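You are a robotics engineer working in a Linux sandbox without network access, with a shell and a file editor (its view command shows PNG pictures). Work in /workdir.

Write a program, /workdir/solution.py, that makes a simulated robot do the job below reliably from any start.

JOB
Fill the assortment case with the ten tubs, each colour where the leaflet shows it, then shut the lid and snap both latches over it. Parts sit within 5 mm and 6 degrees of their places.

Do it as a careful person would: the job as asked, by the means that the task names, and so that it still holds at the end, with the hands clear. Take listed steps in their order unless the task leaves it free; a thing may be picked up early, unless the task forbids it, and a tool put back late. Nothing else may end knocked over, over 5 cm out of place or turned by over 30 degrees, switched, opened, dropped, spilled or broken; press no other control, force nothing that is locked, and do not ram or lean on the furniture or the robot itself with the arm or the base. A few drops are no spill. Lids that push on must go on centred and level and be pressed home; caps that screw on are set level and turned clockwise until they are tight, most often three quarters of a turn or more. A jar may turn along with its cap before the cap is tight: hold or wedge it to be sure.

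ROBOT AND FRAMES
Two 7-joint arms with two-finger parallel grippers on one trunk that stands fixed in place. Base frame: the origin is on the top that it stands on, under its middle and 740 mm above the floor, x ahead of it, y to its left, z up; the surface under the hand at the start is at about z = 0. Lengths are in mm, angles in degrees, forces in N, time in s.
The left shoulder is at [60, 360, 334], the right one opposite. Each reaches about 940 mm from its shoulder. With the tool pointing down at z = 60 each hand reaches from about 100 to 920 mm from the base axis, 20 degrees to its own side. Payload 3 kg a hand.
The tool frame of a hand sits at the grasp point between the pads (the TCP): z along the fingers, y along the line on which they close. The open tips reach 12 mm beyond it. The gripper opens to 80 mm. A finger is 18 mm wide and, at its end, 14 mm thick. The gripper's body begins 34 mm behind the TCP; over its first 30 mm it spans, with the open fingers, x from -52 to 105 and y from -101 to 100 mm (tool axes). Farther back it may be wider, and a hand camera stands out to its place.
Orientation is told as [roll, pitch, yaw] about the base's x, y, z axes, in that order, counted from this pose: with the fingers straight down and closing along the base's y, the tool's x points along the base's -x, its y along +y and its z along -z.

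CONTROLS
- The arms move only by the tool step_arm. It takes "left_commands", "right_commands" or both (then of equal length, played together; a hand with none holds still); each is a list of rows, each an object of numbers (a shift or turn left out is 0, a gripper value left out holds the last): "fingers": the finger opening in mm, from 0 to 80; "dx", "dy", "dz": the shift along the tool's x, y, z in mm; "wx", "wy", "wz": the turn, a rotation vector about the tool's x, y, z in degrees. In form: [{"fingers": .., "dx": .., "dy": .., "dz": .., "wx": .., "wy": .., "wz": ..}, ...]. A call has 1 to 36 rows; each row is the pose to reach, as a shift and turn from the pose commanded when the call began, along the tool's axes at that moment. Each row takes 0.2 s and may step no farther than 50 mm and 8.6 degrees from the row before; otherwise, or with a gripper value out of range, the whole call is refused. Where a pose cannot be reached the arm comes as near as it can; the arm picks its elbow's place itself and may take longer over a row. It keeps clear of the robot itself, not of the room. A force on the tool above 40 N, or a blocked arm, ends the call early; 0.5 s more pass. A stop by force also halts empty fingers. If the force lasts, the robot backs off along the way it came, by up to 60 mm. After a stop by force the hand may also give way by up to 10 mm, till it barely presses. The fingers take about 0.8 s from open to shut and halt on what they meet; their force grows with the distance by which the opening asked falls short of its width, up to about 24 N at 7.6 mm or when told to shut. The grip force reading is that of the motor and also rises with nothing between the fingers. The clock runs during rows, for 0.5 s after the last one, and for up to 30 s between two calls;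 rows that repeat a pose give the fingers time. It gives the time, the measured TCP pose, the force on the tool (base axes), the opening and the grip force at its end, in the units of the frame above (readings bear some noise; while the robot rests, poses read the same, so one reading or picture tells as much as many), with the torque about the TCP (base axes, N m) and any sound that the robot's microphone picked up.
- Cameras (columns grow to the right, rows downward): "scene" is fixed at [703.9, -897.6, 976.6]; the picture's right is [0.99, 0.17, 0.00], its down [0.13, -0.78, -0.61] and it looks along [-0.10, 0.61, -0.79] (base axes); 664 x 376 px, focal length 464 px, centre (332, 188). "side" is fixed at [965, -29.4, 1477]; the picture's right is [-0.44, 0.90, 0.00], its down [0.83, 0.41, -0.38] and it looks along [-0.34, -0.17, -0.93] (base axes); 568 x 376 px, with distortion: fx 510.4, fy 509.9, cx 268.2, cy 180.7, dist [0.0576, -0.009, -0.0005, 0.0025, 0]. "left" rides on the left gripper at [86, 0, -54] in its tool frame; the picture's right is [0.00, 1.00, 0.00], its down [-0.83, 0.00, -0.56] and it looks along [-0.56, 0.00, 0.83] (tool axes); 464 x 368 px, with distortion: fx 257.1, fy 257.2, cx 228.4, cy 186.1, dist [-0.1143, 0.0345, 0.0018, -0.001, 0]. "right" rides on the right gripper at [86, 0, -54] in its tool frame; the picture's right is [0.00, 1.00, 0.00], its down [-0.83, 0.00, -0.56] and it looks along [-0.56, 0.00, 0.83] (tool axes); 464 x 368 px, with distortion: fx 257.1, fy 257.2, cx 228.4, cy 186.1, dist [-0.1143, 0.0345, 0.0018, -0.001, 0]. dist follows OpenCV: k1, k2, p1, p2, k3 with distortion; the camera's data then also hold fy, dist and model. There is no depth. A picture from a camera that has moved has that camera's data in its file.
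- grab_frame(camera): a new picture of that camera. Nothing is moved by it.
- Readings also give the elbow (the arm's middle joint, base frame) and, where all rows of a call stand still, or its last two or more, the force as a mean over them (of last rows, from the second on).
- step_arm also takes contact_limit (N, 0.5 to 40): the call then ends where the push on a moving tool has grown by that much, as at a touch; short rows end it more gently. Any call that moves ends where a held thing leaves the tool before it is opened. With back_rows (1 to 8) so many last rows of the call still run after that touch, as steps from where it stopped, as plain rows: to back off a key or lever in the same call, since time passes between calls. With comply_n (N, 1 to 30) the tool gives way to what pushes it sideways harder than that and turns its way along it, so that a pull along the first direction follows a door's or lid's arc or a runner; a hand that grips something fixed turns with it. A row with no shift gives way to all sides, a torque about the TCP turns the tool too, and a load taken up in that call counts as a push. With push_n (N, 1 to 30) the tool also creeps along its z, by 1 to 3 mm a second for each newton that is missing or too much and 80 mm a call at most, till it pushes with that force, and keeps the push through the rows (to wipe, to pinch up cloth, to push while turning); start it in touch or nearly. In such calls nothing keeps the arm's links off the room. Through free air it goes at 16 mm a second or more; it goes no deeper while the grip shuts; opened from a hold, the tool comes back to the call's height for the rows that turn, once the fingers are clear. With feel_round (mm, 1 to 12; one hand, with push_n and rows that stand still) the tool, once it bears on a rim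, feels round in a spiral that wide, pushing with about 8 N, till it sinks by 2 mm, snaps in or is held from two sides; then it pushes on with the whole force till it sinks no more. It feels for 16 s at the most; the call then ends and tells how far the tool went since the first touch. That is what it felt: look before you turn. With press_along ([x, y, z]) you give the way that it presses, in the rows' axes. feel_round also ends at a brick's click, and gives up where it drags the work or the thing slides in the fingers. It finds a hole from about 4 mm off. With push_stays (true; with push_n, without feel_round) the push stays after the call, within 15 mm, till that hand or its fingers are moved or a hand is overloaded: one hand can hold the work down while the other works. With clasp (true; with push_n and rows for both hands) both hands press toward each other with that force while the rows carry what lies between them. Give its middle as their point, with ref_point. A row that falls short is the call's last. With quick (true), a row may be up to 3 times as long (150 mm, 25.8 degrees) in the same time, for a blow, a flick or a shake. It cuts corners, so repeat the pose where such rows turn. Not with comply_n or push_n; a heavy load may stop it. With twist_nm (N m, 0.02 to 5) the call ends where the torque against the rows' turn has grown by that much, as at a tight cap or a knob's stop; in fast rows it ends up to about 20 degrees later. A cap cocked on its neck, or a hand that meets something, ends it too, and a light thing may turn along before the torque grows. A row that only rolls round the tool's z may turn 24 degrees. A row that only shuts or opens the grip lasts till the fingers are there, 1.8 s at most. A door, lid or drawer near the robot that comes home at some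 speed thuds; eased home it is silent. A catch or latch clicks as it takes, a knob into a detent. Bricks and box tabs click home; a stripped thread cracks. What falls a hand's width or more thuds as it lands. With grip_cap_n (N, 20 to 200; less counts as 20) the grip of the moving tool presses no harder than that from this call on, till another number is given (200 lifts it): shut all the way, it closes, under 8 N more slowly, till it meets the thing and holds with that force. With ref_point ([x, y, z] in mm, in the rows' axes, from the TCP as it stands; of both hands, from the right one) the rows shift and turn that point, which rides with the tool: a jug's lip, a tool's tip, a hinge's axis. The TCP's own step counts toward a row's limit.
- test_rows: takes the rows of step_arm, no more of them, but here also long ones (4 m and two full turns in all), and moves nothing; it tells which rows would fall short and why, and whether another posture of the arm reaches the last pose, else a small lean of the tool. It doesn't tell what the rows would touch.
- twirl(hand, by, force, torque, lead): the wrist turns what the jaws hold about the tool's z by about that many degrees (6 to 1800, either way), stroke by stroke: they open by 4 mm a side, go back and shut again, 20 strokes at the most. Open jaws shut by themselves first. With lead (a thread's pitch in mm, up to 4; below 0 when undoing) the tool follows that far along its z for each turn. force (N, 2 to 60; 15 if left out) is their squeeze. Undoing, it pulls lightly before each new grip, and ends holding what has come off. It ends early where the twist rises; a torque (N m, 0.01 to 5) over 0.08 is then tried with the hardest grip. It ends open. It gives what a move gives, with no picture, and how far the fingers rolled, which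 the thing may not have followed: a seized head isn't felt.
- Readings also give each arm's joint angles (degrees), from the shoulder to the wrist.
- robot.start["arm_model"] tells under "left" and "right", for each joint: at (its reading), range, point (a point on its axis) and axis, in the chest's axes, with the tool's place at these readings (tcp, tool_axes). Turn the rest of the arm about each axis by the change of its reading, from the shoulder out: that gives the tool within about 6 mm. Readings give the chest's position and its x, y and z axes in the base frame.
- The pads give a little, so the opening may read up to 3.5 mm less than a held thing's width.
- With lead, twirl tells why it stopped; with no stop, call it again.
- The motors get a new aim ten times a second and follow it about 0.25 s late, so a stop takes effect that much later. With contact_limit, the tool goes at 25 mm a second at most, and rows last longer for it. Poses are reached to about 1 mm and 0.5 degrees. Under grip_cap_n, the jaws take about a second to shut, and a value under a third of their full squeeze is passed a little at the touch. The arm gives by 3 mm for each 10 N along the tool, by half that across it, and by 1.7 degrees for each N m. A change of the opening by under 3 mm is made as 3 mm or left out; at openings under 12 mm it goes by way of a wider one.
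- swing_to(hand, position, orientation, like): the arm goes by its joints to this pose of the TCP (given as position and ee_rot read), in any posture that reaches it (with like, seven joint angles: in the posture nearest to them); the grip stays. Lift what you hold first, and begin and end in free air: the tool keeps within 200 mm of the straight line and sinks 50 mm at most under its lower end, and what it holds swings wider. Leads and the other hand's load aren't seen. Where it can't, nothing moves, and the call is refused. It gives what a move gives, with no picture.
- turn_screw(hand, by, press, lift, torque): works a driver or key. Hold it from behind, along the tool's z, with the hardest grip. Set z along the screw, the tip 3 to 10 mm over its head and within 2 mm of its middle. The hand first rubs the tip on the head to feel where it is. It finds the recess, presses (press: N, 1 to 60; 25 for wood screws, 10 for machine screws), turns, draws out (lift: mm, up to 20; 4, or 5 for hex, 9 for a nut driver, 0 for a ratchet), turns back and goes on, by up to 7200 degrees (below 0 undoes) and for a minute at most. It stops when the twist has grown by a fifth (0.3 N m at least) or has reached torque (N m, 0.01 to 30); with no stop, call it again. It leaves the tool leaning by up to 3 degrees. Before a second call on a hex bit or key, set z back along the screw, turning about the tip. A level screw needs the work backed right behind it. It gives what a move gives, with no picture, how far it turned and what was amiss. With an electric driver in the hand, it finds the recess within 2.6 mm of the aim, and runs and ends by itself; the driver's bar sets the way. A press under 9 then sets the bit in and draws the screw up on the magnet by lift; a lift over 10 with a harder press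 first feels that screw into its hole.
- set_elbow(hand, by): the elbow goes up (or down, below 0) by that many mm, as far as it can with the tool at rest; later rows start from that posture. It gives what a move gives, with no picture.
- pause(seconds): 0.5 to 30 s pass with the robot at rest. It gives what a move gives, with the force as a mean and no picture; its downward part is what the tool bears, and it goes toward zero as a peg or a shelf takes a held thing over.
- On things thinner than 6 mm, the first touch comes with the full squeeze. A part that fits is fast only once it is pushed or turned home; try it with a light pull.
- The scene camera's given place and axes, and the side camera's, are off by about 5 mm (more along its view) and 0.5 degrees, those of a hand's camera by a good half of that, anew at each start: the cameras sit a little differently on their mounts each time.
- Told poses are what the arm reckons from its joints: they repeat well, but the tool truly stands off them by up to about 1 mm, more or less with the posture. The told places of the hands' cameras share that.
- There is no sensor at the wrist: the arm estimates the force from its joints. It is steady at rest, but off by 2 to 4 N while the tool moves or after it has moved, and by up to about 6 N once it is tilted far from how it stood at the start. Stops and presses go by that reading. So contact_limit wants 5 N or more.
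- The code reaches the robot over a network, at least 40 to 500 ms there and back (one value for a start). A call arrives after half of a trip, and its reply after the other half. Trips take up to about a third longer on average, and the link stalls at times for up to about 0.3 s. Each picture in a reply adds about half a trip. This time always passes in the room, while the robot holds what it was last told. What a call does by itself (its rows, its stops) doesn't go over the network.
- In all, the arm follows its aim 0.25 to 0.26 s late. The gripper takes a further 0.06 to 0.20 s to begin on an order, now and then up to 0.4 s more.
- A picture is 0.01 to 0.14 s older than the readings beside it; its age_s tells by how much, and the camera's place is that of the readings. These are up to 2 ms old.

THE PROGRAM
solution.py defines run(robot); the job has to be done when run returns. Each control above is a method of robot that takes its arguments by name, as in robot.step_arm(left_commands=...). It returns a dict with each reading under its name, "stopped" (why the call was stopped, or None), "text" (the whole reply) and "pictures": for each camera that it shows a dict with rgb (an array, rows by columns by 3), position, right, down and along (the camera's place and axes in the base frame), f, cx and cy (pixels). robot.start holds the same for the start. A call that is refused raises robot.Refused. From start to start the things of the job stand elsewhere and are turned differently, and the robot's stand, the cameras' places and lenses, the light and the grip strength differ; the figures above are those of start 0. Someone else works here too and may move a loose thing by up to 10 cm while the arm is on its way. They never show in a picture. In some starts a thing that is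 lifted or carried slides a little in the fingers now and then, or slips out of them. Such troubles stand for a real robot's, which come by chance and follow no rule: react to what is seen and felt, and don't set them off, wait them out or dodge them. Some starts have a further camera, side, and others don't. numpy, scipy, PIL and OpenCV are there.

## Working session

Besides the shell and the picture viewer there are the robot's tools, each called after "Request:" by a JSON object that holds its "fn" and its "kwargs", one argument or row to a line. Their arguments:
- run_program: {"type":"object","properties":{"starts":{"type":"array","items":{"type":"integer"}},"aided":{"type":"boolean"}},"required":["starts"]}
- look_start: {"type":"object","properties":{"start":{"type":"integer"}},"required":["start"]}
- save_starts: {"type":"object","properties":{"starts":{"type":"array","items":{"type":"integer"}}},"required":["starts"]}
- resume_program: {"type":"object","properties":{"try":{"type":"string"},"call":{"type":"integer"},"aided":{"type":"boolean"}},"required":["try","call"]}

Start 0 reads:
clock: 0.0
left_position: [557.2, -21.5, 307.4]
left_ee_rot: [-0.1, 0.0, 0.0]
left_ft_force: [0.0, 0.0, 0.0]
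left_torque: [0.0, 0.0, 0.0]
left_width: 80.0
left_finger_force: 0.1
left_joint angles: [33.9, 14.7, 3.9, 102.8, -1.1, 62.4, 38.2]
left_elbow: [189.0, 266.0, 618.9]
right_position: [230.6, -743.8, 266.2]
right_ee_rot: [0.0, 0.0, 0.0]
right_ft_force: [0.0, 0.0, 0.0]
right_torque: [0.0, 0.0, 0.0]
right_width: 80.0
right_finger_force: 0.1
right_joint angles: [-60.2, -17.0, -5.9, 147.6, -2.2, 49.4, -64.3]
right_elbow: [45.9, -351.9, 660.1]
chest position: [0.0, -0.0, 334.0]
chest axes: [[1.0, 0.0004, 0.0], [-0.0004, 1.0, 0.0], [0.0, 0.0, 1.0]]
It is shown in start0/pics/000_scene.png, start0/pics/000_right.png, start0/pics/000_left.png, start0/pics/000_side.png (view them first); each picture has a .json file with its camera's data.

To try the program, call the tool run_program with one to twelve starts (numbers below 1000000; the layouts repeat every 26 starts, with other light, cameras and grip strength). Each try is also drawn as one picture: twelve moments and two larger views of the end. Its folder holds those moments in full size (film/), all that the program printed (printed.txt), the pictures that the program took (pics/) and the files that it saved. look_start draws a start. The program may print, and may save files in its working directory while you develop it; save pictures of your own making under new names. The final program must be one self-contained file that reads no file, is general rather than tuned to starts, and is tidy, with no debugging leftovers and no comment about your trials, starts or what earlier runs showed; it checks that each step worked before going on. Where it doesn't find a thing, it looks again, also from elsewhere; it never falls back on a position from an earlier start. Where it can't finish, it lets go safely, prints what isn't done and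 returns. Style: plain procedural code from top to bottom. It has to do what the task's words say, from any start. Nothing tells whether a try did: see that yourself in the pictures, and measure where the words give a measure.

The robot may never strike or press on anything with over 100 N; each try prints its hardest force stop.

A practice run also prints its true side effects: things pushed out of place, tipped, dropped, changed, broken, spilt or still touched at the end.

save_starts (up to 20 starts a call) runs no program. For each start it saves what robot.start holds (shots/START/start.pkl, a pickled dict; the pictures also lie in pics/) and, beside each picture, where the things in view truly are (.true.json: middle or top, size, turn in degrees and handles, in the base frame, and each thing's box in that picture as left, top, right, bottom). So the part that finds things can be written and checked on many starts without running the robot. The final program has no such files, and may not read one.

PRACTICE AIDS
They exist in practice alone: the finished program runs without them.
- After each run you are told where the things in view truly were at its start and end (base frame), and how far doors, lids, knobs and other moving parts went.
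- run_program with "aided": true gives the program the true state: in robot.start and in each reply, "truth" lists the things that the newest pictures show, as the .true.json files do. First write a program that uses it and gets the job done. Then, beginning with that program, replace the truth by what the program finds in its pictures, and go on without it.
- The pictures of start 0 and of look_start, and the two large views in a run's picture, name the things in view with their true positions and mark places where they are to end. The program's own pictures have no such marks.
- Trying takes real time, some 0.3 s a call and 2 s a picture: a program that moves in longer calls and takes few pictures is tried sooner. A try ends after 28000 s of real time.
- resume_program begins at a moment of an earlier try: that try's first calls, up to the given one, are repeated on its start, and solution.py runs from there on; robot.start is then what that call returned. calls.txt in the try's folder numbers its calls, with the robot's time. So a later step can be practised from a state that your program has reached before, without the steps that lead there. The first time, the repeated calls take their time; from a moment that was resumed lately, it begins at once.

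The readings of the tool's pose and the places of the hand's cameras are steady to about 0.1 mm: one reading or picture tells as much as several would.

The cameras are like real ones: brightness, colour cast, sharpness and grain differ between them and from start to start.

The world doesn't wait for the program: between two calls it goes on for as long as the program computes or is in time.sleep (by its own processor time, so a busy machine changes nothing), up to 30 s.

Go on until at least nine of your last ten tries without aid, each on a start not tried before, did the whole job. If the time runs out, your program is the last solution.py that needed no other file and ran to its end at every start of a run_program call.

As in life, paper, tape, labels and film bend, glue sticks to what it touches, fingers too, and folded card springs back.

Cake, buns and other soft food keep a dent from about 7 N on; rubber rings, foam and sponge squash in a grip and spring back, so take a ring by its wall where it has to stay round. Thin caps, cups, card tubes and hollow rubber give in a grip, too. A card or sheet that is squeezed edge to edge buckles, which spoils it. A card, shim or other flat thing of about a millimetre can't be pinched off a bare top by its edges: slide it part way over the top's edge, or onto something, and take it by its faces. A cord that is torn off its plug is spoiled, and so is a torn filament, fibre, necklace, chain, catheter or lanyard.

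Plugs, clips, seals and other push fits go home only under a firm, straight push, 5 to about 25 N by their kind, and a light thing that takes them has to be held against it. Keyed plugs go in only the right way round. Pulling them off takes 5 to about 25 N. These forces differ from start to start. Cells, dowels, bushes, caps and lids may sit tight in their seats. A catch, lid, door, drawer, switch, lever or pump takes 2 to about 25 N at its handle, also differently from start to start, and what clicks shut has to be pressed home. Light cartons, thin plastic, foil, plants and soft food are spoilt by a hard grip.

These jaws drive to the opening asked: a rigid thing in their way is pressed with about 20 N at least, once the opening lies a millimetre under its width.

```bash
cd /workdir; ls -laR . | head -60; nproc; free -g; python3 -c "import cv2, numpy, scipy, sys; print(cv2.__version__, numpy.__version__, scipy.__version__, sys.version)"; for f in start0/pics/*.json; do echo $f; cat $f; echo; done
```

```text
.:
total 16
drwxr-xr-x  4 agent agent 4096 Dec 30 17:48 .
drwxr-xr-x 22 root  root  4096 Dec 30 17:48 ..
drwxr-xr-x  2 agent agent 4096 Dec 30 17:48 pics
drwxr-xr-x  3 agent agent 4096 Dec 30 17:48 start0

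./pics:
total 8
drwxr-xr-x 2 agent agent 4096 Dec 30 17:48 .
drwxr-xr-x 4 agent agent 4096 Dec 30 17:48 ..

./start0:
total 12
drwxr-xr-x 3 agent agent 4096 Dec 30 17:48 .
drwxr-xr-x 4 agent agent 4096 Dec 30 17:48 ..
drwxr-xr-x 2 agent agent 4096 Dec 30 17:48 pics

./start0/pics:
total 1216
drwxr-xr-x 2 agent agent   4096 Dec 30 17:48 .
drwxr-xr-x 3 agent agent   4096 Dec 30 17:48 ..
-rw-r--r-- 1 agent agent    272 Jan  1  1970 000_left.json
-rw-r--r-- 1 agent agent 212994 Jan  1  1970 000_left.png
-rw-r--r-- 1 agent agent    271 Jan  1  1970 000_right.json
-rw-r--r-- 1 agent agent 225699 Jan  1  1970 000_right.png
-rw-r--r-- 1 agent agent    194 Jan  1  1970 000_scene.json
-rw-r--r-- 1 agent agent 409639 Jan  1  1970 000_scene.png
-rw-r--r-- 1 agent agent    273 Jan  1  1970 000_side.json
-rw-r--r-- 1 agent agent 360148 Jan  1  1970 000_side.png
2
               total        used        free      shared  buff/cache   available
Mem:               3           0           3           0           0           3
Swap:              0           0           0
4.12.0 2.3.5 1.16.1 3.13.15 (main, Aug  5 2026, 12:25:43) [GCC 15.3.0]
start0/pics/000_left.json
{"position": [470.2, -21.1, 361.2], "right": [0.0005, 1.0, -0.0006], "down": [0.8265, -0.0001, 0.5629], "along": [0.5629, -0.0007, -0.8265], "f": 257.1, "cx": 228.4, "cy": 186.1, "fy": 257.2, "dist": [-0.1143, 0.0345, 0.0018, -0.001, 0], "model": "radial", "age_s": 0.024}
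start0/pics/000_right.json
{"position": [144.3, -743.6, 320.3], "right": [0.0003, 1.0, -0.0001], "down": [0.8265, -0.0002, 0.563], "along": [0.563, -0.0002, -0.8265], "f": 257.1, "cx": 228.4, "cy": 186.1, "fy": 257.2, "dist": [-0.1143, 0.0345, 0.0018, -0.001, 0], "model": "radial", "age_s": 0.023}
start0/pics/000_scene.json
{"position": [703.9, -897.6, 976.6], "right": [0.9856, 0.1691, 0.0], "down": [0.1335, -0.7779, -0.614], "along": [-0.1038, 0.6052, -0.7893], "f": 463.9, "cx": 332.0, "cy": 188.0, "age_s": 0.049}
start0/pics/000_side.json
{"position": [965.0, -29.4, 1477.0], "right": [-0.4434, 0.8963, 0.0], "down": [0.8291, 0.4102, -0.3799], "along": [-0.3405, -0.1685, -0.925], "f": 510.4, "cx": 268.2, "cy": 180.7, "fy": 509.9, "dist": [0.0576, -0.009, -0.0005, 0.0025, 0], "model": "radial", "age_s": 0.056}
```

View /workdir/start0/pics/000_scene.png

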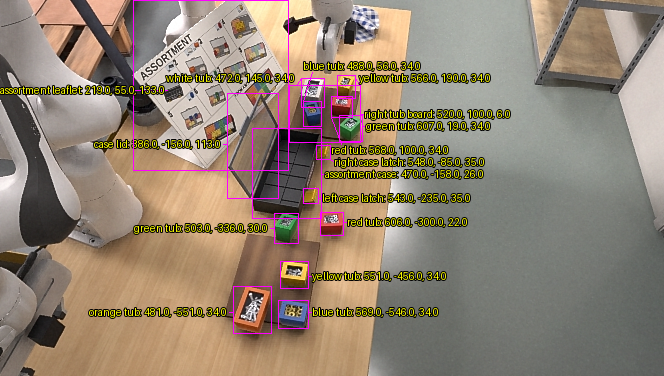

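View /workdir/start0/pics/000_side.png

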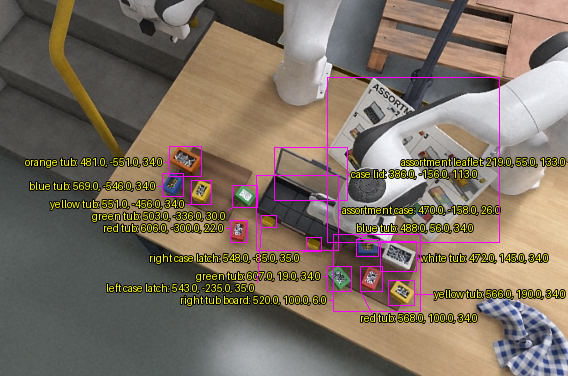

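View /workdir/start0/pics/000_left.png

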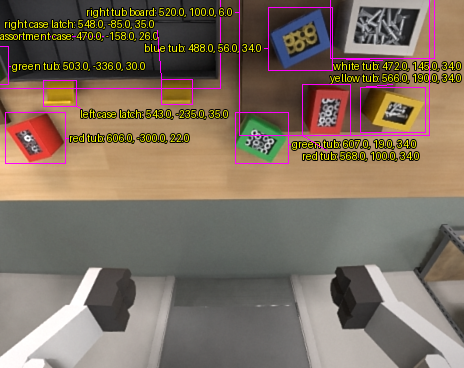

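View /workdir/start0/pics/000_right.png

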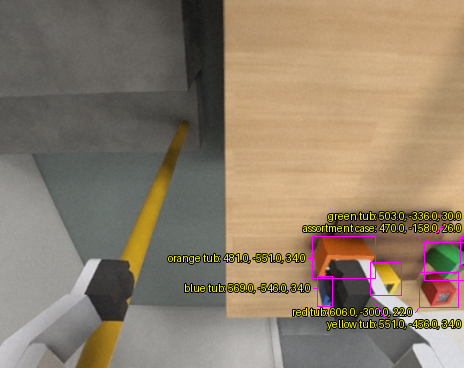

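Request:
{"fn": "save_starts", "kwargs": {
  "starts": [0,1,2,3,4,5,6,7,8,9,10,11,12]
}}

```text
shots/0: start.pkl, pics/000_scene.true.json, pics/000_right.true.json, pics/000_left.true.json, pics/000_side.true.json
shots/1: start.pkl, pics/000_scene.true.json, pics/000_right.true.json, pics/000_left.true.json, pics/000_side.true.json
shots/2: start.pkl, pics/000_scene.true.json, pics/000_right.true.json, pics/000_left.true.json, pics/000_side.true.json
shots/3: start.pkl, pics/000_scene.true.json, pics/000_right.true.json, pics/000_left.true.json, pics/000_side.true.json
shots/4: start.pkl, pics/000_scene.true.json, pics/000_right.true.json, pics/000_left.true.json, pics/000_side.true.json
shots/5: start.pkl, pics/000_scene.true.json, pics/000_right.true.json, pics/000_left.true.json, pics/000_side.true.json
shots/6: start.pkl, pics/000_scene.true.json, pics/000_right.true.json, pics/000_left.true.json, pics/000_side.true.json
shots/7: start.pkl, pics/000_scene.true.json, pics/000_right.true.json, pics/000_left.true.json, pics/000_side.true.json
shots/8: start.pkl, pics/000_scene.true.json, pics/000_right.true.json, pics/000_left.true.json, pics/000_side.true.json
shots/9: start.pkl, pics/000_scene.true.json, pics/000_right.true.json, pics/000_left.true.json, pics/000_side.true.json
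shots/10: start.pkl, pics/000_scene.true.json, pics/000_right.true.json, pics/000_left.true.json, pics/000_side.true.json
shots/11: start.pkl, pics/000_scene.true.json, pics/000_right.true.json, pics/000_left.true.json, pics/000_side.true.json
shots/12: start.pkl, pics/000_scene.true.json, pics/000_right.true.json, pics/000_left.true.json, pics/000_side.true.json
```

```bash
cd /workdir; ls -R shots/0; cat shots/0/pics/000_scene.true.json; echo; python3 -c "
import pickle
s=pickle.load(open('shots/0/start.pkl','rb'))
for k,v in s.items():
    if k=='pictures':
        for c,p in v.items(): print(c,{a:(b.shape if hasattr(b,'shape') else b) for a,b in p.items()})
    else: print(k,repr(v))
"
```

```text
shots/0:
pics
start.pkl

shots/0/pics:
000_left.json
000_left.png
000_left.true.json
000_right.json
000_right.png
000_right.true.json
000_scene.json
000_scene.png
000_scene.true.json
000_side.json
000_side.png
000_side.true.json
{"time_s": 0.0, "things": [{"name": "assortment case", "centre": [470.0, -158.0, 26.0], "size": [253.0, 125.0, 51.0], "yaw": 88.0, "tilt": 0, "foot_top_z": [0.0, 51.0], "box": [252, 128, 321, 218]}, {"name": "red tub", "centre": [606.0, -300.0, 22.0], "size": [40.0, 55.0, 44.0], "yaw": 103.0, "tilt": 0, "foot_top_z": [0.0, 44.0], "box": [320, 212, 343, 235]}, {"name": "yellow tub", "centre": [551.0, -456.0, 34.0], "size": [40.0, 55.0, 44.0], "yaw": 92.0, "tilt": 0, "foot_top_z": [12.0, 56.0], "box": [280, 261, 308, 288]}, {"name": "yellow tub", "centre": [566.0, 190.0, 34.0], "size": [40.0, 55.0, 44.0], "yaw": -10.0, "tilt": 0, "foot_top_z": [12.0, 56.0], "box": [337, 75, 355, 98]}, {"name": "green tub", "centre": [503.0, -336.0, 30.0], "size": [40.0, 55.0, 44.0], "yaw": -6.0, "tilt": 20, "foot_top_z": [-1.0, 61.0], "box": [274, 213, 298, 243]}, {"name":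 "white tub", "centre": [472.0, 145.0, 34.0], "size": [81.0, 55.0, 44.0], "yaw": 90.0, "tilt": 0, "foot_top_z": [12.0, 56.0], "box": [301, 78, 324, 107]}, {"name": "orange tub", "centre": [481.0, -551.0, 34.0], "size": [81.0, 55.0, 44.0], "yaw": 87.0, "tilt": 0, "foot_top_z": [12.0, 56.0], "box": [233, 286, 271, 333]}, {"name": "blue tub", "centre": [569.0, -546.0, 34.0], "size": [40.0, 55.0, 44.0], "yaw": -89.0, "tilt": 0, "foot_top_z": [12.0, 56.0], "box": [278, 300, 308, 328]}, {"name": "green tub", "centre": [607.0, 19.0, 34.0], "size": [40.0, 55.0, 44.0], "yaw": -27.0, "tilt": 0, "foot_top_z": [12.0, 56.0], "box": [339, 115, 362, 141]}, {"name": "blue tub", "centre": [488.0, 56.0, 34.0], "size": [40.0, 55.0, 44.0], "yaw": 26.0, "tilt": 0, "foot_top_z": [12.0, 56.0], "box": [303, 101, 321, 126]}, {"name": "red tub", "centre": [568.0, 100.0, 34.0], "size": [40.0, 55.0, 44.0], "yaw": 90.0, "tilt": 0, "foot_top_z": [12.0, 56.0], "box": [331, 96, 352, 117]}, {"name": "right case latch", "centre": [548.0, -85.0, 35.0], "moves": "turns", "axis": [0.03, 1.0, 0.0], "pivot": [532.0, -85.0, 27.0], "now": 65.0, "shut_open": [0.0, 65.0], "box": [316, 145, 330, 159]}, {"name": "case lid", "centre": [386.0, -156.0, 113.0], "moves": "turns", "axis": [-0.03, -1.0, 0.0], "pivot": [406.0, -156.0, 53.0], "now": 108.0, "shut_open": [0.0, 108.0], "box": [227, 93, 278, 198]}, {"name": "right tub board", "centre": [520.0, 100.0, 6.0], "size": [210.0, 180.0, 12.0], "yaw": 90.0, "tilt": 0, "foot_top_z": [0.0, 12.0], "box": [289, 85, 360, 142]}, {"name": "left case latch", "centre": [543.0, -235.0, 35.0], "moves": "turns", "axis": [0.03, 1.0, 0.0], "pivot": [528.0, -235.0, 27.0], "now": 65.0, "shut_open": [0.0, 65.0], "box": [303, 188, 318, 203]}, {"name": "assortment leaflet", "centre": [219.0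, 55.0, 133.0], "size": [420.0, 193.0, 265.0], "yaw": 71.0, "tilt": 0, "foot_top_z": [0.0, 265.0], "box": [133, 0, 288, 170]}]}
stopped None
text 'clock: 0.0\nleft_position: [557.2, -21.5, 307.4]\nleft_ee_rot: [-0.1, 0.0, 0.0]\nleft_ft_force: [0.0, 0.0, 0.0]\nleft_torque: [0.0, 0.0, 0.0]\nleft_width: 80.0\nleft_finger_force: 0.1\nleft_joint angles: [33.9, 14.7, 3.9, 102.8, -1.1, 62.4, 38.2]\nleft_elbow: [189.0, 266.0, 618.9]\nright_position: [230.6, -743.8, 266.2]\nright_ee_rot: [0.0, 0.0, 0.0]\nright_ft_force: [0.0, 0.0, 0.0]\nright_torque: [0.0, 0.0, 0.0]\nright_width: 80.0\nright_finger_force: 0.1\nright_joint angles: [-60.2, -17.0, -5.9, 147.6, -2.2, 49.4, -64.3]\nright_elbow: [45.9, -351.9, 660.1]\nchest position: [0.0, -0.0, 334.0]\nchest axes: [[1.0, 0.0004, 0.0], [-0.0004, 1.0, 0.0], [0.0, 0.0, 1.0]]'
clock 0.0
left_position [557.2, -21.5, 307.4]
left_ee_rot [-0.1, 0.0, 0.0]
left_ft_force [0.0, 0.0, 0.0]
left_torque [0.0, 0.0, 0.0]
left_width 80.0
left_finger_force 0.1
left_joint angles [33.9, 14.7, 3.9, 102.8, -1.1, 62.4, 38.2]
left_elbow [189.0, 266.0, 618.9]
right_position [230.6, -743.8, 266.2]
right_ee_rot [0.0, 0.0, 0.0]
right_ft_force [0.0, 0.0, 0.0]
right_torque [0.0, 0.0, 0.0]
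right_width 80.0
right_finger_force 0.1
right_joint angles [-60.2, -17.0, -5.9, 147.6, -2.2, 49.4, -64.3]
right_elbow [45.9, -351.9, 660.1]
chest position [0.0, -0.0, 334.0]
chest axes [[1.0, 0.0004, 0.0], [-0.0004, 1.0, 0.0], [0.0, 0.0, 1.0]]
scene {'position': (3,), 'right': (3,), 'down': (3,), 'along': (3,), 'f': 463.9, 'cx': 332.0, 'cy': 188.0, 'age_s': 0.049, 'rgb': (376, 664, 3)}
right {'position': (3,), 'right': (3,), 'down': (3,), 'along': (3,), 'f': 257.1, 'cx': 228.4, 'cy': 186.1, 'fy': 257.2, 'dist': (5,), 'model': 'radial', 'age_s': 0.023, 'rgb': (368, 464, 3)}
left {'position': (3,), 'right': (3,), 'down': (3,), 'along': (3,), 'f': 257.1, 'cx': 228.4, 'cy': 186.1, 'fy': 257.2, 'dist': (5,), 'model': 'radial', 'age_s': 0.024, 'rgb': (368, 464, 3)}
side {'position': (3,), 'right': (3,), 'down': (3,), 'along': (3,), 'f': 510.4, 'cx': 268.2, 'cy': 180.7, 'fy': 509.9, 'dist': (5,), 'model': 'radial', 'age_s': 0.056, 'rgb': (376, 568, 3)}
arm_model {'left': {'at': [33.95, 14.73, 3.91, 102.84, -1.09, 62.42, 38.21], 'range': [[-164.0, 164.0], [-99.0, 99.0], [-164.0, 164.0], [6.0, 174.0], [-164.0, 164.0], [-33.0, 179.0], [-209.0, 119.0]], 'point': [[60.0, 360.0, 0.0], [60.0, 360.0, 0.0], [126.7, 315.1, 305.6], [189.6, 266.0, 284.7], [487.9, 32.8, 180.3], [487.9, 32.8, 180.3], [557.0, -21.7, 73.4]], 'axis': [[0.0, 0.0, -1.0], [0.5585, 0.8295, 0.0], [-0.211, 0.142, -0.9671], [0.6119, 0.7907, -0.0174], [-0.6963, 0.549, 0.4624], [0.6189, 0.7855, -0.0005], [-0.0002, 0.0009, 1.0]], 'slides': [False, False, False, False, False, False, False], 'tcp': [557.1, -21.8, -26.6], 'tool_axes': [[-1.0, 0.0004, -0.0002], [0.0004, 1.0, -0.0009], [0.0002, -0.0009, -1.0]]}, 'right': {'at': [-60.2, -17.05, -5.86, 147.55, -2.25, 49.41, -64.34], 'range': [[-164.0, 164.0], [-99.0, 99.0], [-164.0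, 164.0], [6.0, 174.0], [-164.0, 164.0], [-33.0, 179.0], [-209.0, 119.0]], 'point': [[60.0, -360.0, 0.0], [60.0, -360.0, 0.0], [14.0, -279.6, 302.1], [45.6, -351.9, 326.2], [192.2, -664.6, 139.1], [192.2, -664.6, 139.1], [230.4, -743.9, 32.1]], 'axis': [[0.0, 0.0, 1.0], [0.8678, 0.4969, 0.0], [-0.1457, 0.2544, 0.9561], [0.9118, 0.4096, 0.03], [0.329, -0.6847, -0.6503], [0.9014, 0.4329, 0.0002], [0.0003, -0.0003, -1.0]], 'slides': [False, False, False, False, False, False, False], 'tcp': [230.4, -743.9, -67.9], 'tool_axes': [[-1.0, 0.0002, -0.0003], [0.0002, 1.0, -0.0003], [0.0003, -0.0003, -1.0]]}}
```

Request:
{"fn": "save_starts", "kwargs": {
  "starts": [13,14,15,16,17,18,19,20,21,22,23,24,25,26,27]
}}

```text
shots/13: start.pkl, pics/000_scene.true.json, pics/000_right.true.json, pics/000_left.true.json, pics/000_side.true.json
shots/14: start.pkl, pics/000_scene.true.json, pics/000_right.true.json, pics/000_left.true.json, pics/000_side.true.json
shots/15: start.pkl, pics/000_scene.true.json, pics/000_right.true.json, pics/000_left.true.json, pics/000_side.true.json
shots/16: start.pkl, pics/000_scene.true.json, pics/000_right.true.json, pics/000_left.true.json, pics/000_side.true.json
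shots/17: start.pkl, pics/000_scene.true.json, pics/000_right.true.json, pics/000_left.true.json, pics/000_side.true.json
shots/18: start.pkl, pics/000_scene.true.json, pics/000_right.true.json, pics/000_left.true.json, pics/000_side.true.json
shots/19: start.pkl, pics/000_scene.true.json, pics/000_right.true.json, pics/000_left.true.json, pics/000_side.true.json
shots/20: start.pkl, pics/000_scene.true.json, pics/000_right.true.json, pics/000_left.true.json, pics/000_side.true.json
shots/21: start.pkl, pics/000_scene.true.json, pics/000_right.true.json, pics/000_left.true.json, pics/000_side.true.json
shots/22: start.pkl, pics/000_scene.true.json, pics/000_right.true.json, pics/000_left.true.json, pics/000_side.true.json
shots/23: start.pkl, pics/000_scene.true.json, pics/000_right.true.json, pics/000_left.true.json, pics/000_side.true.json
shots/24: start.pkl, pics/000_scene.true.json, pics/000_right.true.json, pics/000_left.true.json, pics/000_side.true.json
shots/25: start.pkl, pics/000_scene.true.json, pics/000_right.true.json, pics/000_left.true.json, pics/000_side.true.json
shots/26: start.pkl, pics/000_scene.true.json, pics/000_right.true.json, pics/000_left.true.json, pics/000_side.true.json
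shots/27: start.pkl, pics/000_scene.true.json, pics/000_right.true.json, pics/000_left.true.json, pics/000_side.true.json
```

```bash
cd /workdir; mkdir -p v; cat > mont.py <<'EOF'
import pickle,sys,cv2,numpy as np
def load(s): return pickle.load(open(f'shots/{s}/start.pkl','rb'))
if __name__=='__main__':
    for g in range(0,28,6):
        ims=[]
        for s in range(g,g+6):
            try: im=load(s)['pictures']['scene']['rgb']
            except Exception as e: im=np.zeros((376,664,3),np.uint8)
            c=np.zeros((400,700,3),np.uint8); h,w=im.shape[:2]; c[:min(h,400),:min(w,700)]=im[:400,:700]
            cv2.putText(c,str(s),(5,25),0,0.8,(255,255,0),2)
            ims.append(c)
        m=np.vstack([np.hstack(ims[i:i+2]) for i in (0,2,4)])
        cv2.imwrite(f'v/m{g}.png',m[...,::-1])
EOF
python3 mont.py
```

```text
(no output)
```

View /workdir/v/m0.png

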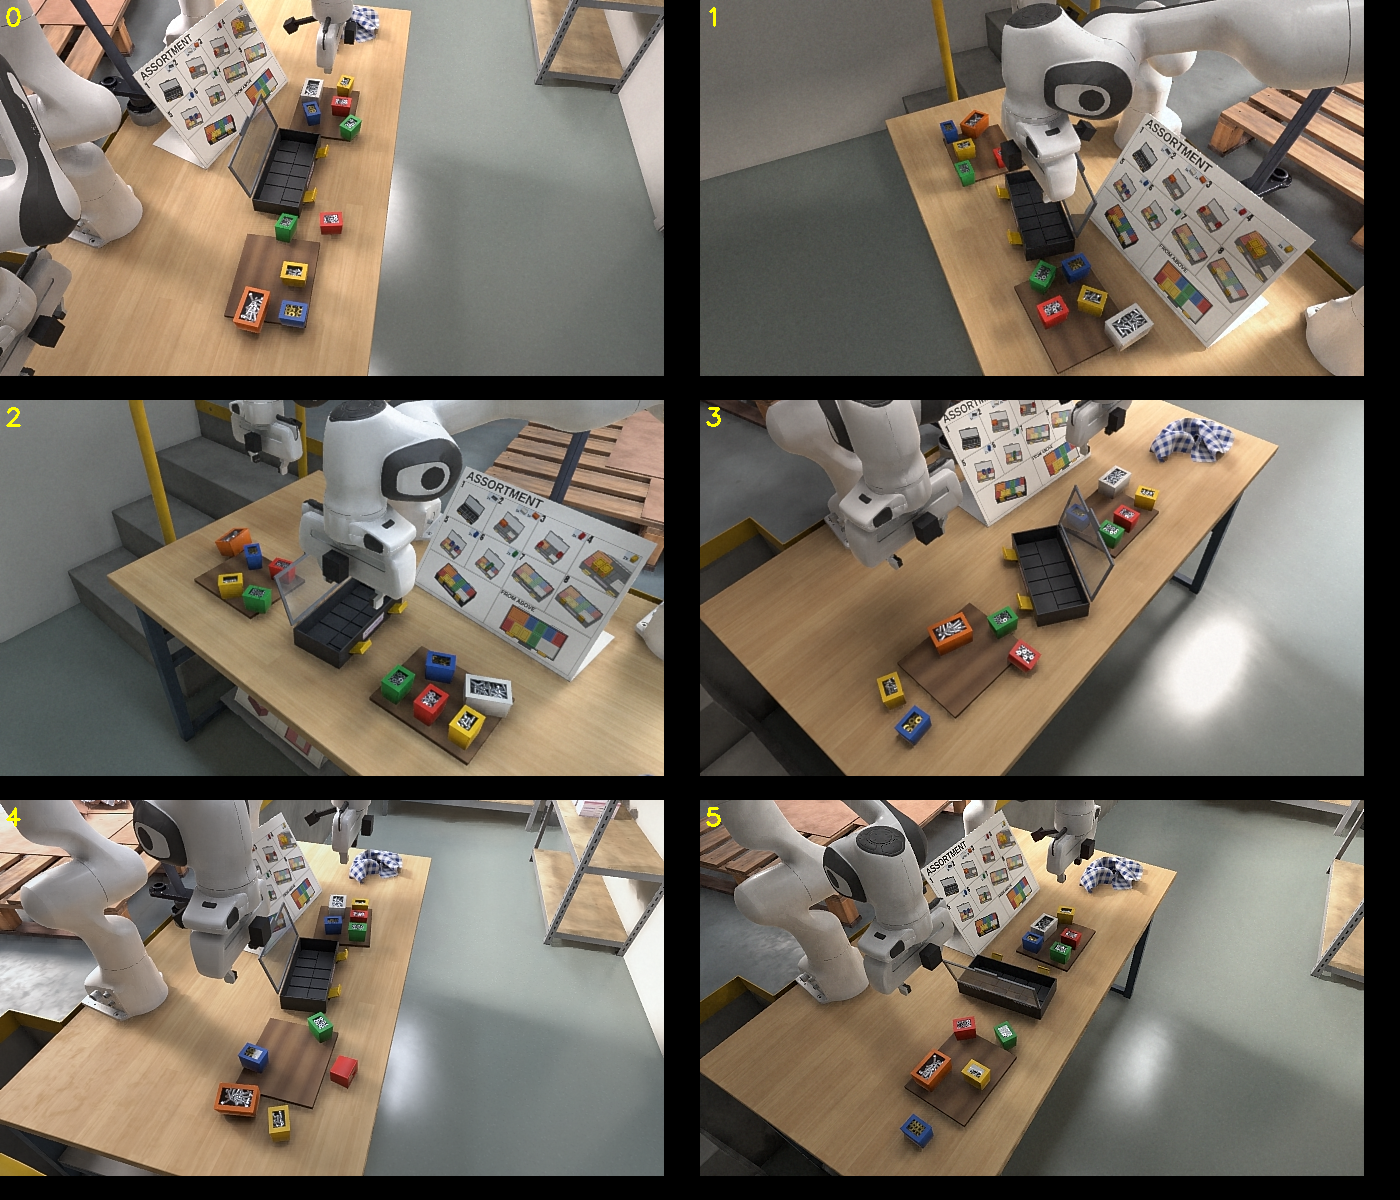

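View /workdir/v/m6.png

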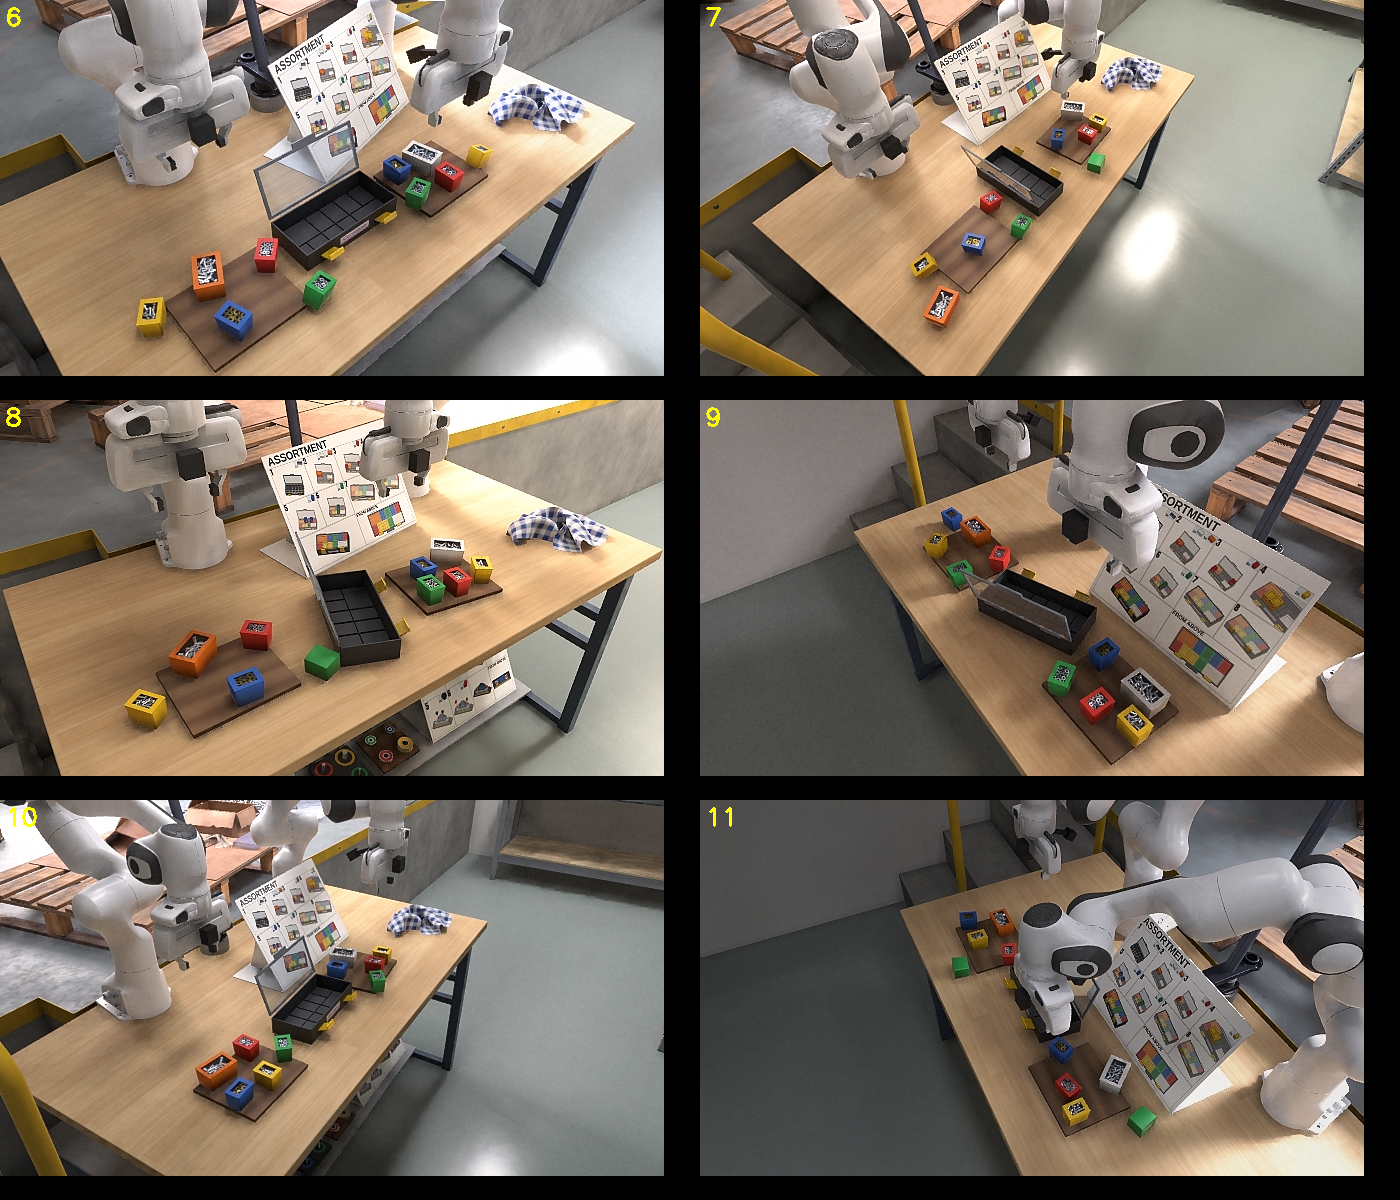

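View /workdir/v/m12.png

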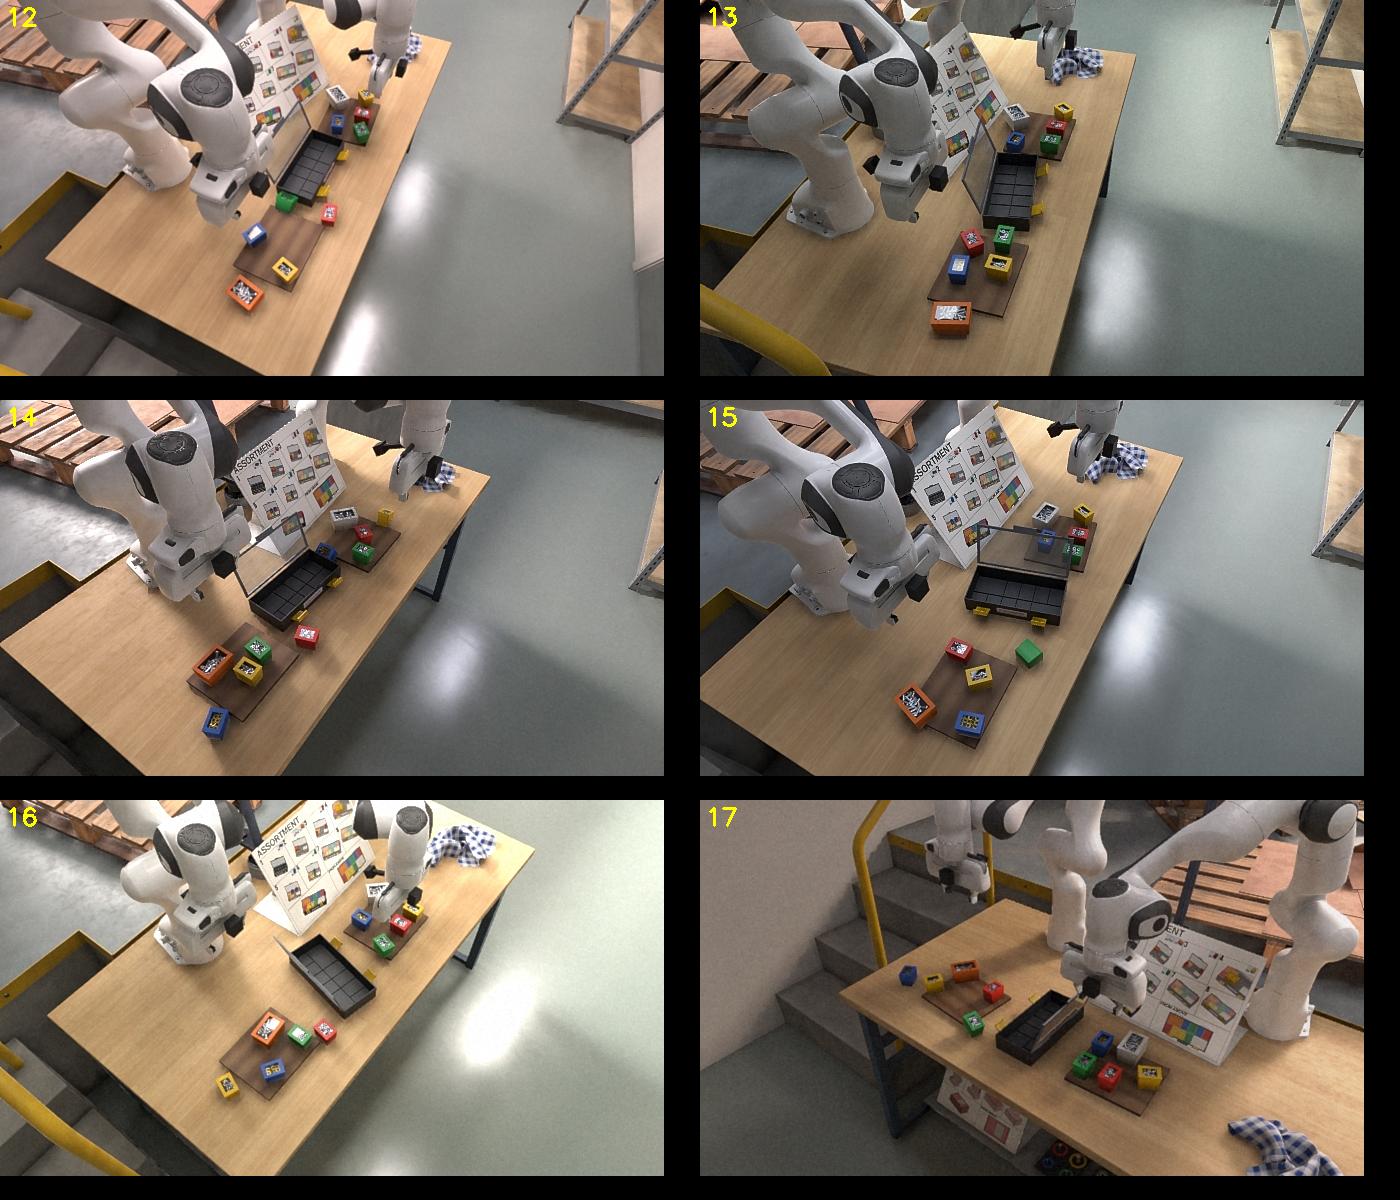

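View /workdir/v/m18.png

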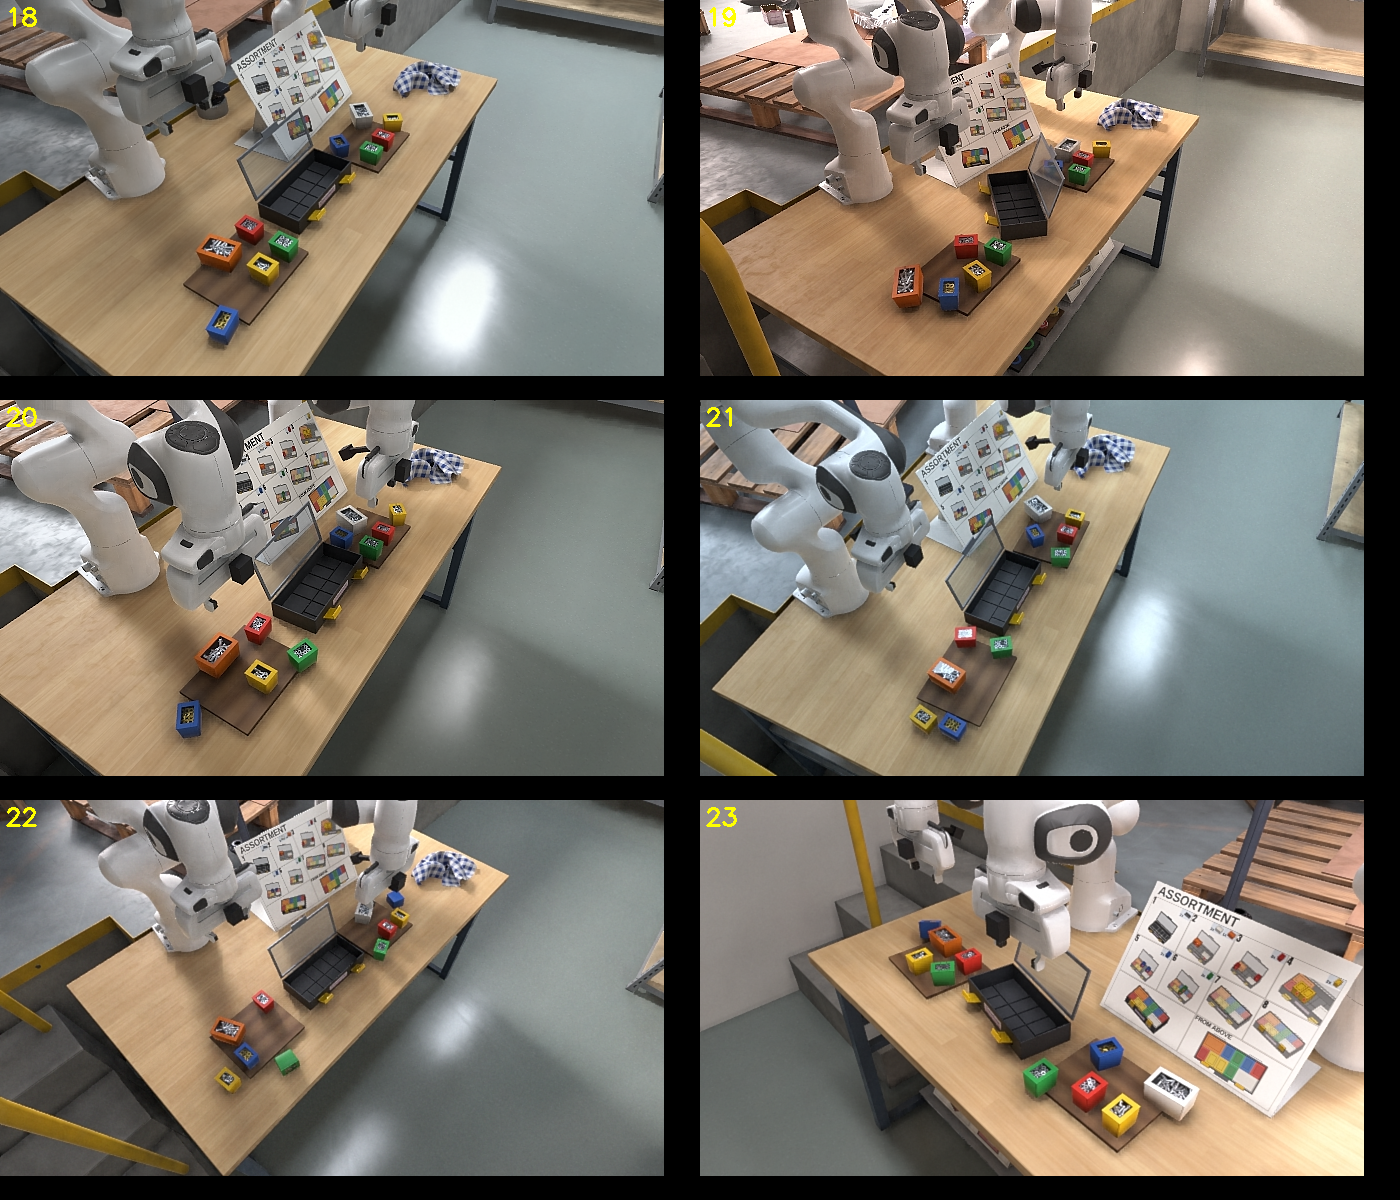

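```bash
cd /workdir; cat > tr.py <<'EOF'
import json,glob,pickle
def truth(s):
    out=[]
    for f in sorted(glob.glob(f'shots/{s}/pics/*.true.json')):
        for t in json.load(open(f))['things']:
            if not any(o['name']==t['name'] and o['centre']==t['centre'] for o in out): out.append(t)
    return out
if __name__=='__main__':
  for s in range(28):
    T=truth(s); st=pickle.load(open(f'shots/{s}/start.pkl','rb'))
    c=[t for t in T if t['name']=='assortment case']; l=[t for t in T if 'leaflet' in t['name']]; lid=[t for t in T if 'lid' in t['name']]
    tubs=[t for t in T if t['name'].endswith('tub')]
    print(s,'case',c and (c[0]['centre'][:2],c[0]['yaw'],c[0]['size']),'lid',lid and lid[0]['now'],'leaf',l and (l[0]['centre'][:2],l[0]['yaw']),len(tubs),'tilt',[(t['name'][:3],t['tilt']) for t in tubs if t['tilt']], 'side' in st['pictures'])
    print('    x',min(t['centre'][0] for t in tubs),max(t['centre'][0] for t in tubs),'y',min(t['centre'][1] for t in tubs),max(t['centre'][1] for t in tubs),[t['name'] for t in T if not any(k in t['name'] for k in ('tub','case','leaflet'))], st['left_position'],st['right_position'])
EOF
python3 tr.py
```

```text
0 case ([470.0, -158.0], 88.0, [253.0, 125.0, 51.0]) lid 108.0 leaf ([219.0, 55.0], 71.0) 10 tilt [('gre', 20)] True
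    x 472.0 607.0 y -551.0 190.0 [] [557.2, -21.5, 307.4] [230.6, -743.8, 266.2]
1 case ([474.0, -220.0], 78.0, [253.0, 125.0, 51.0]) lid 108.0 leaf [] 10 tilt [] True
    x 445.0 594.0 y -606.0 144.0 [] [557.0, -55.2, 339.7] [358.4, -455.8, 330.6]
2 case ([469.0, -214.0], -175.0, [253.0, 125.0, 51.0]) lid 108.0 leaf [] 10 tilt [('ora', 17)] True
    x 453.0 583.0 y -635.0 122.0 [] [624.3, -92.4, 269.5] [374.7, -557.5, 250.9]
3 case ([520.0, -212.0], -36.0, [253.0, 125.0, 51.0]) lid 108.0 leaf ([212.0, 46.0], 86.0) 10 tilt [('red', 19)] True
    x 465.0 624.0 y -661.0 152.0 [] [484.8, 6.4, 261.2] [462.3, -487.1, 314.3]
4 case ([487.0, -168.0], 98.0, [253.0, 125.0, 51.0]) lid 108.0 leaf [] 10 tilt [('red', 87), ('ora', 15)] True
    x 453.0 651.0 y -613.0 184.0 [] [550.9, -44.5, 337.9] [470.7, -483.6, 325.9]
5 case ([495.0, -153.0], -174.0, [253.0, 125.0, 51.0]) lid 108.0 leaf [] 10 tilt [] True
    x 468.0 587.0 y -607.0 200.0 [] [571.0, 46.4, 314.1] [469.3, -414.6, 296.5]
6 case ([490.0, -175.0], 90.0, [253.0, 125.0, 51.0]) lid 108.0 leaf [] 10 tilt [('yel', 23), ('gre', 18)] True
    x 452.0 611.0 y -586.0 221.0 [] [634.0, -35.8, 316.8] [433.3, -427.7, 307.1]
7 case ([491.0, -181.0], 176.0, [253.0, 125.0, 51.0]) lid 108.0 leaf [] 10 tilt [('red', 16), ('yel', 16), ('gre', 19), ('gre', 87)] True
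    x 462.0 650.0 y -616.0 180.0 [] [540.0, 21.4, 271.1] [366.8, -493.3, 307.6]
8 case ([519.0, -202.0], 157.0, [253.0, 125.0, 51.0]) lid 108.0 leaf ([193.0, -1.0], 99.0) 10 tilt [('gre', 87)] True
    x 451.0 596.0 y -649.0 133.0 [] [480.7, -62.7, 268.9] [468.9, -499.7, 356.7]
9 case ([450.0, -218.0], -68.0, [253.0, 125.0, 51.0]) lid 108.0 leaf [] 10 tilt [] True
    x 418.0 541.0 y -651.0 134.0 [] [485.2, -19.4, 354.5] [371.4, -472.7, 277.9]
10 case ([504.0, -149.0], 95.0, [253.0, 125.0, 51.0]) lid 108.0 leaf [] 10 tilt [] True
    x 439.0 598.0 y -529.0 196.0 [] [593.8, 59.6, 332.7] [369.5, -415.9, 278.7]
11 case ([480.0, -182.0], 84.0, [253.0, 125.0, 51.0]) lid 108.0 leaf [] 10 tilt [('gre', 87), ('gre', 87)] True
    x 431.0 648.0 y -564.0 252.0 [] [591.6, 15.4, 258.9] [412.2, -373.3, 335.0]
12 case ([490.0, -174.0], 90.0, [253.0, 125.0, 51.0]) lid 108.0 leaf [] 10 tilt [('gre', 33)] True
    x 440.0 611.0 y -609.0 181.0 [] [628.8, 21.5, 259.0] [505.5, -483.3, 315.9]
13 case ([469.0, -180.0], 100.0, [253.0, 125.0, 51.0]) lid 108.0 leaf [] 10 tilt [] True
    x 381.0 519.0 y -596.0 194.0 [] [535.4, -29.3, 341.5] [397.1, -510.7, 285.7]
14 case ([433.0, -234.0], 86.0, [253.0, 125.0, 51.0]) lid 108.0 leaf [] 10 tilt [('yel', 24), ('blu', 31)] True
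    x 383.0 554.0 y -643.0 171.0 [] [640.6, -28.5, 325.0] [443.4, -483.9, 296.0]
15 case ([506.0, -167.0], 15.0, [253.0, 125.0, 51.0]) lid 108.0 leaf [] 10 tilt [('gre', 87)] True
    x 443.0 614.0 y -540.0 197.0 [] [588.5, 51.6, 325.2] [418.3, -430.2, 270.5]
16 case ([459.0, -211.0], 168.0, [253.0, 125.0, 51.0]) lid 108.0 leaf [] 10 tilt [] True
    x 393.0 558.0 y -645.0 122.0 [] [556.9, -55.8, 252.2] [338.1, -444.1, 356.1]
17 case ([498.0, -145.0], 1.0, [253.0, 125.0, 51.0]) lid 108.0 leaf ([218.0, 98.0], 87.0) 10 tilt [('gre', 16)] True
    x 431.0 615.0 y -618.0 191.0 [] [556.3, 63.9, 249.7] [487.7, -430.8, 338.0]
18 case ([494.0, -174.0], 91.0, [253.0, 125.0, 51.0]) lid 108.0 leaf ([259.0, 113.0], 94.0) 10 tilt [] True
    x 451.0 569.0 y -577.0 194.0 [] [536.0, 50.6, 348.6] [411.6, -415.5, 355.5]
19 case ([483.0, -228.0], -47.0, [253.0, 125.0, 51.0]) lid 108.0 leaf [] 10 tilt [('ora', 12)] True
    x 465.0 577.0 y -621.0 158.0 [] [556.0, -67.4, 286.4] [478.4, -506.2, 299.6]
20 case ([522.0, -154.0], 93.0, [253.0, 125.0, 51.0]) lid 108.0 leaf [] 10 tilt [] True
    x 453.0 609.0 y -593.0 202.0 [] [612.4, -31.5, 264.5] [512.8, -433.7, 258.0]
21 case ([490.0, -175.0], 90.0, [253.0, 125.0, 51.0]) lid 108.0 leaf [] 10 tilt [] True
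    x 441.0 585.0 y -601.0 170.0 [] [575.2, 24.1, 333.5] [383.8, -425.4, 348.1]
22 case ([526.0, -167.0], 90.0, [253.0, 125.0, 51.0]) lid 108.0 leaf [] 10 tilt [('gre', 87), ('blu', 87)] True
    x 455.0 653.0 y -598.0 256.0 [] [594.9, -13.5, 286.9] [419.5, -377.2, 326.2]
23 case ([502.0, -179.0], 78.0, [253.0, 125.0, 51.0]) lid 108.0 leaf [] 10 tilt [('blu', 23)] True
    x 453.0 609.0 y -592.0 200.0 [] [594.8, -54.5, 278.9] [501.0, -487.7, 248.6]
24 case ([430.0, -271.0], 91.0, [253.0, 125.0, 51.0]) lid 108.0 leaf [] 10 tilt [('gre', 18)] True
    x 392.0 569.0 y -711.0 97.0 [] [537.4, -43.2, 247.2] [378.7, -555.2, 281.4]
25 case ([484.0, -177.0], 86.0, [253.0, 125.0, 51.0]) lid 108.0 leaf [] 10 tilt [('whi', 14)] True
    x 454.0 617.0 y -609.0 220.0 [] [558.1, 44.9, 296.4] [386.6, -376.7, 346.8]
26 case ([470.0, -158.0], 88.0, [253.0, 125.0, 51.0]) lid 108.0 leaf [] 10 tilt [('gre', 20)] True
    x 472.0 607.0 y -551.0 190.0 [] [567.6, -52.0, 350.8] [516.2, -446.5, 257.0]
27 case ([474.0, -220.0], 78.0, [253.0, 125.0, 51.0]) lid 108.0 leaf [] 10 tilt [] True
    x 445.0 594.0 y -606.0 144.0 [] [542.7, -89.9, 342.6] [366.1, -466.6, 317.7]
```

```bash
cd /workdir; cat > zoom.py <<'EOF'
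import sys,cv2
src,x0,y0,x1,y1,k,out=sys.argv[1],*map(int,sys.argv[2:7]),sys.argv[7]
im=cv2.imread(src)[y0:y1,x0:x1]
cv2.imwrite(out,cv2.resize(im,None,fx=k,fy=k,interpolation=cv2.INTER_CUBIC))
EOF
python3 - <<'EOF'
import sys; sys.path.insert(0,'/workdir')
from mont import load
import cv2,numpy as np
for s in range(28):
    for c,p in load(s)['pictures'].items(): cv2.imwrite(f'/workdir/v/s{s}_{c}.png',p['rgb'][...,::-1])
EOF
python3 zoom.py v/s23_scene.png 390 70 664 330 5 v/z1.png; python3 zoom.py v/s9_scene.png 380 80 640 320 5 v/z2.png
```

```text
(no output)
```

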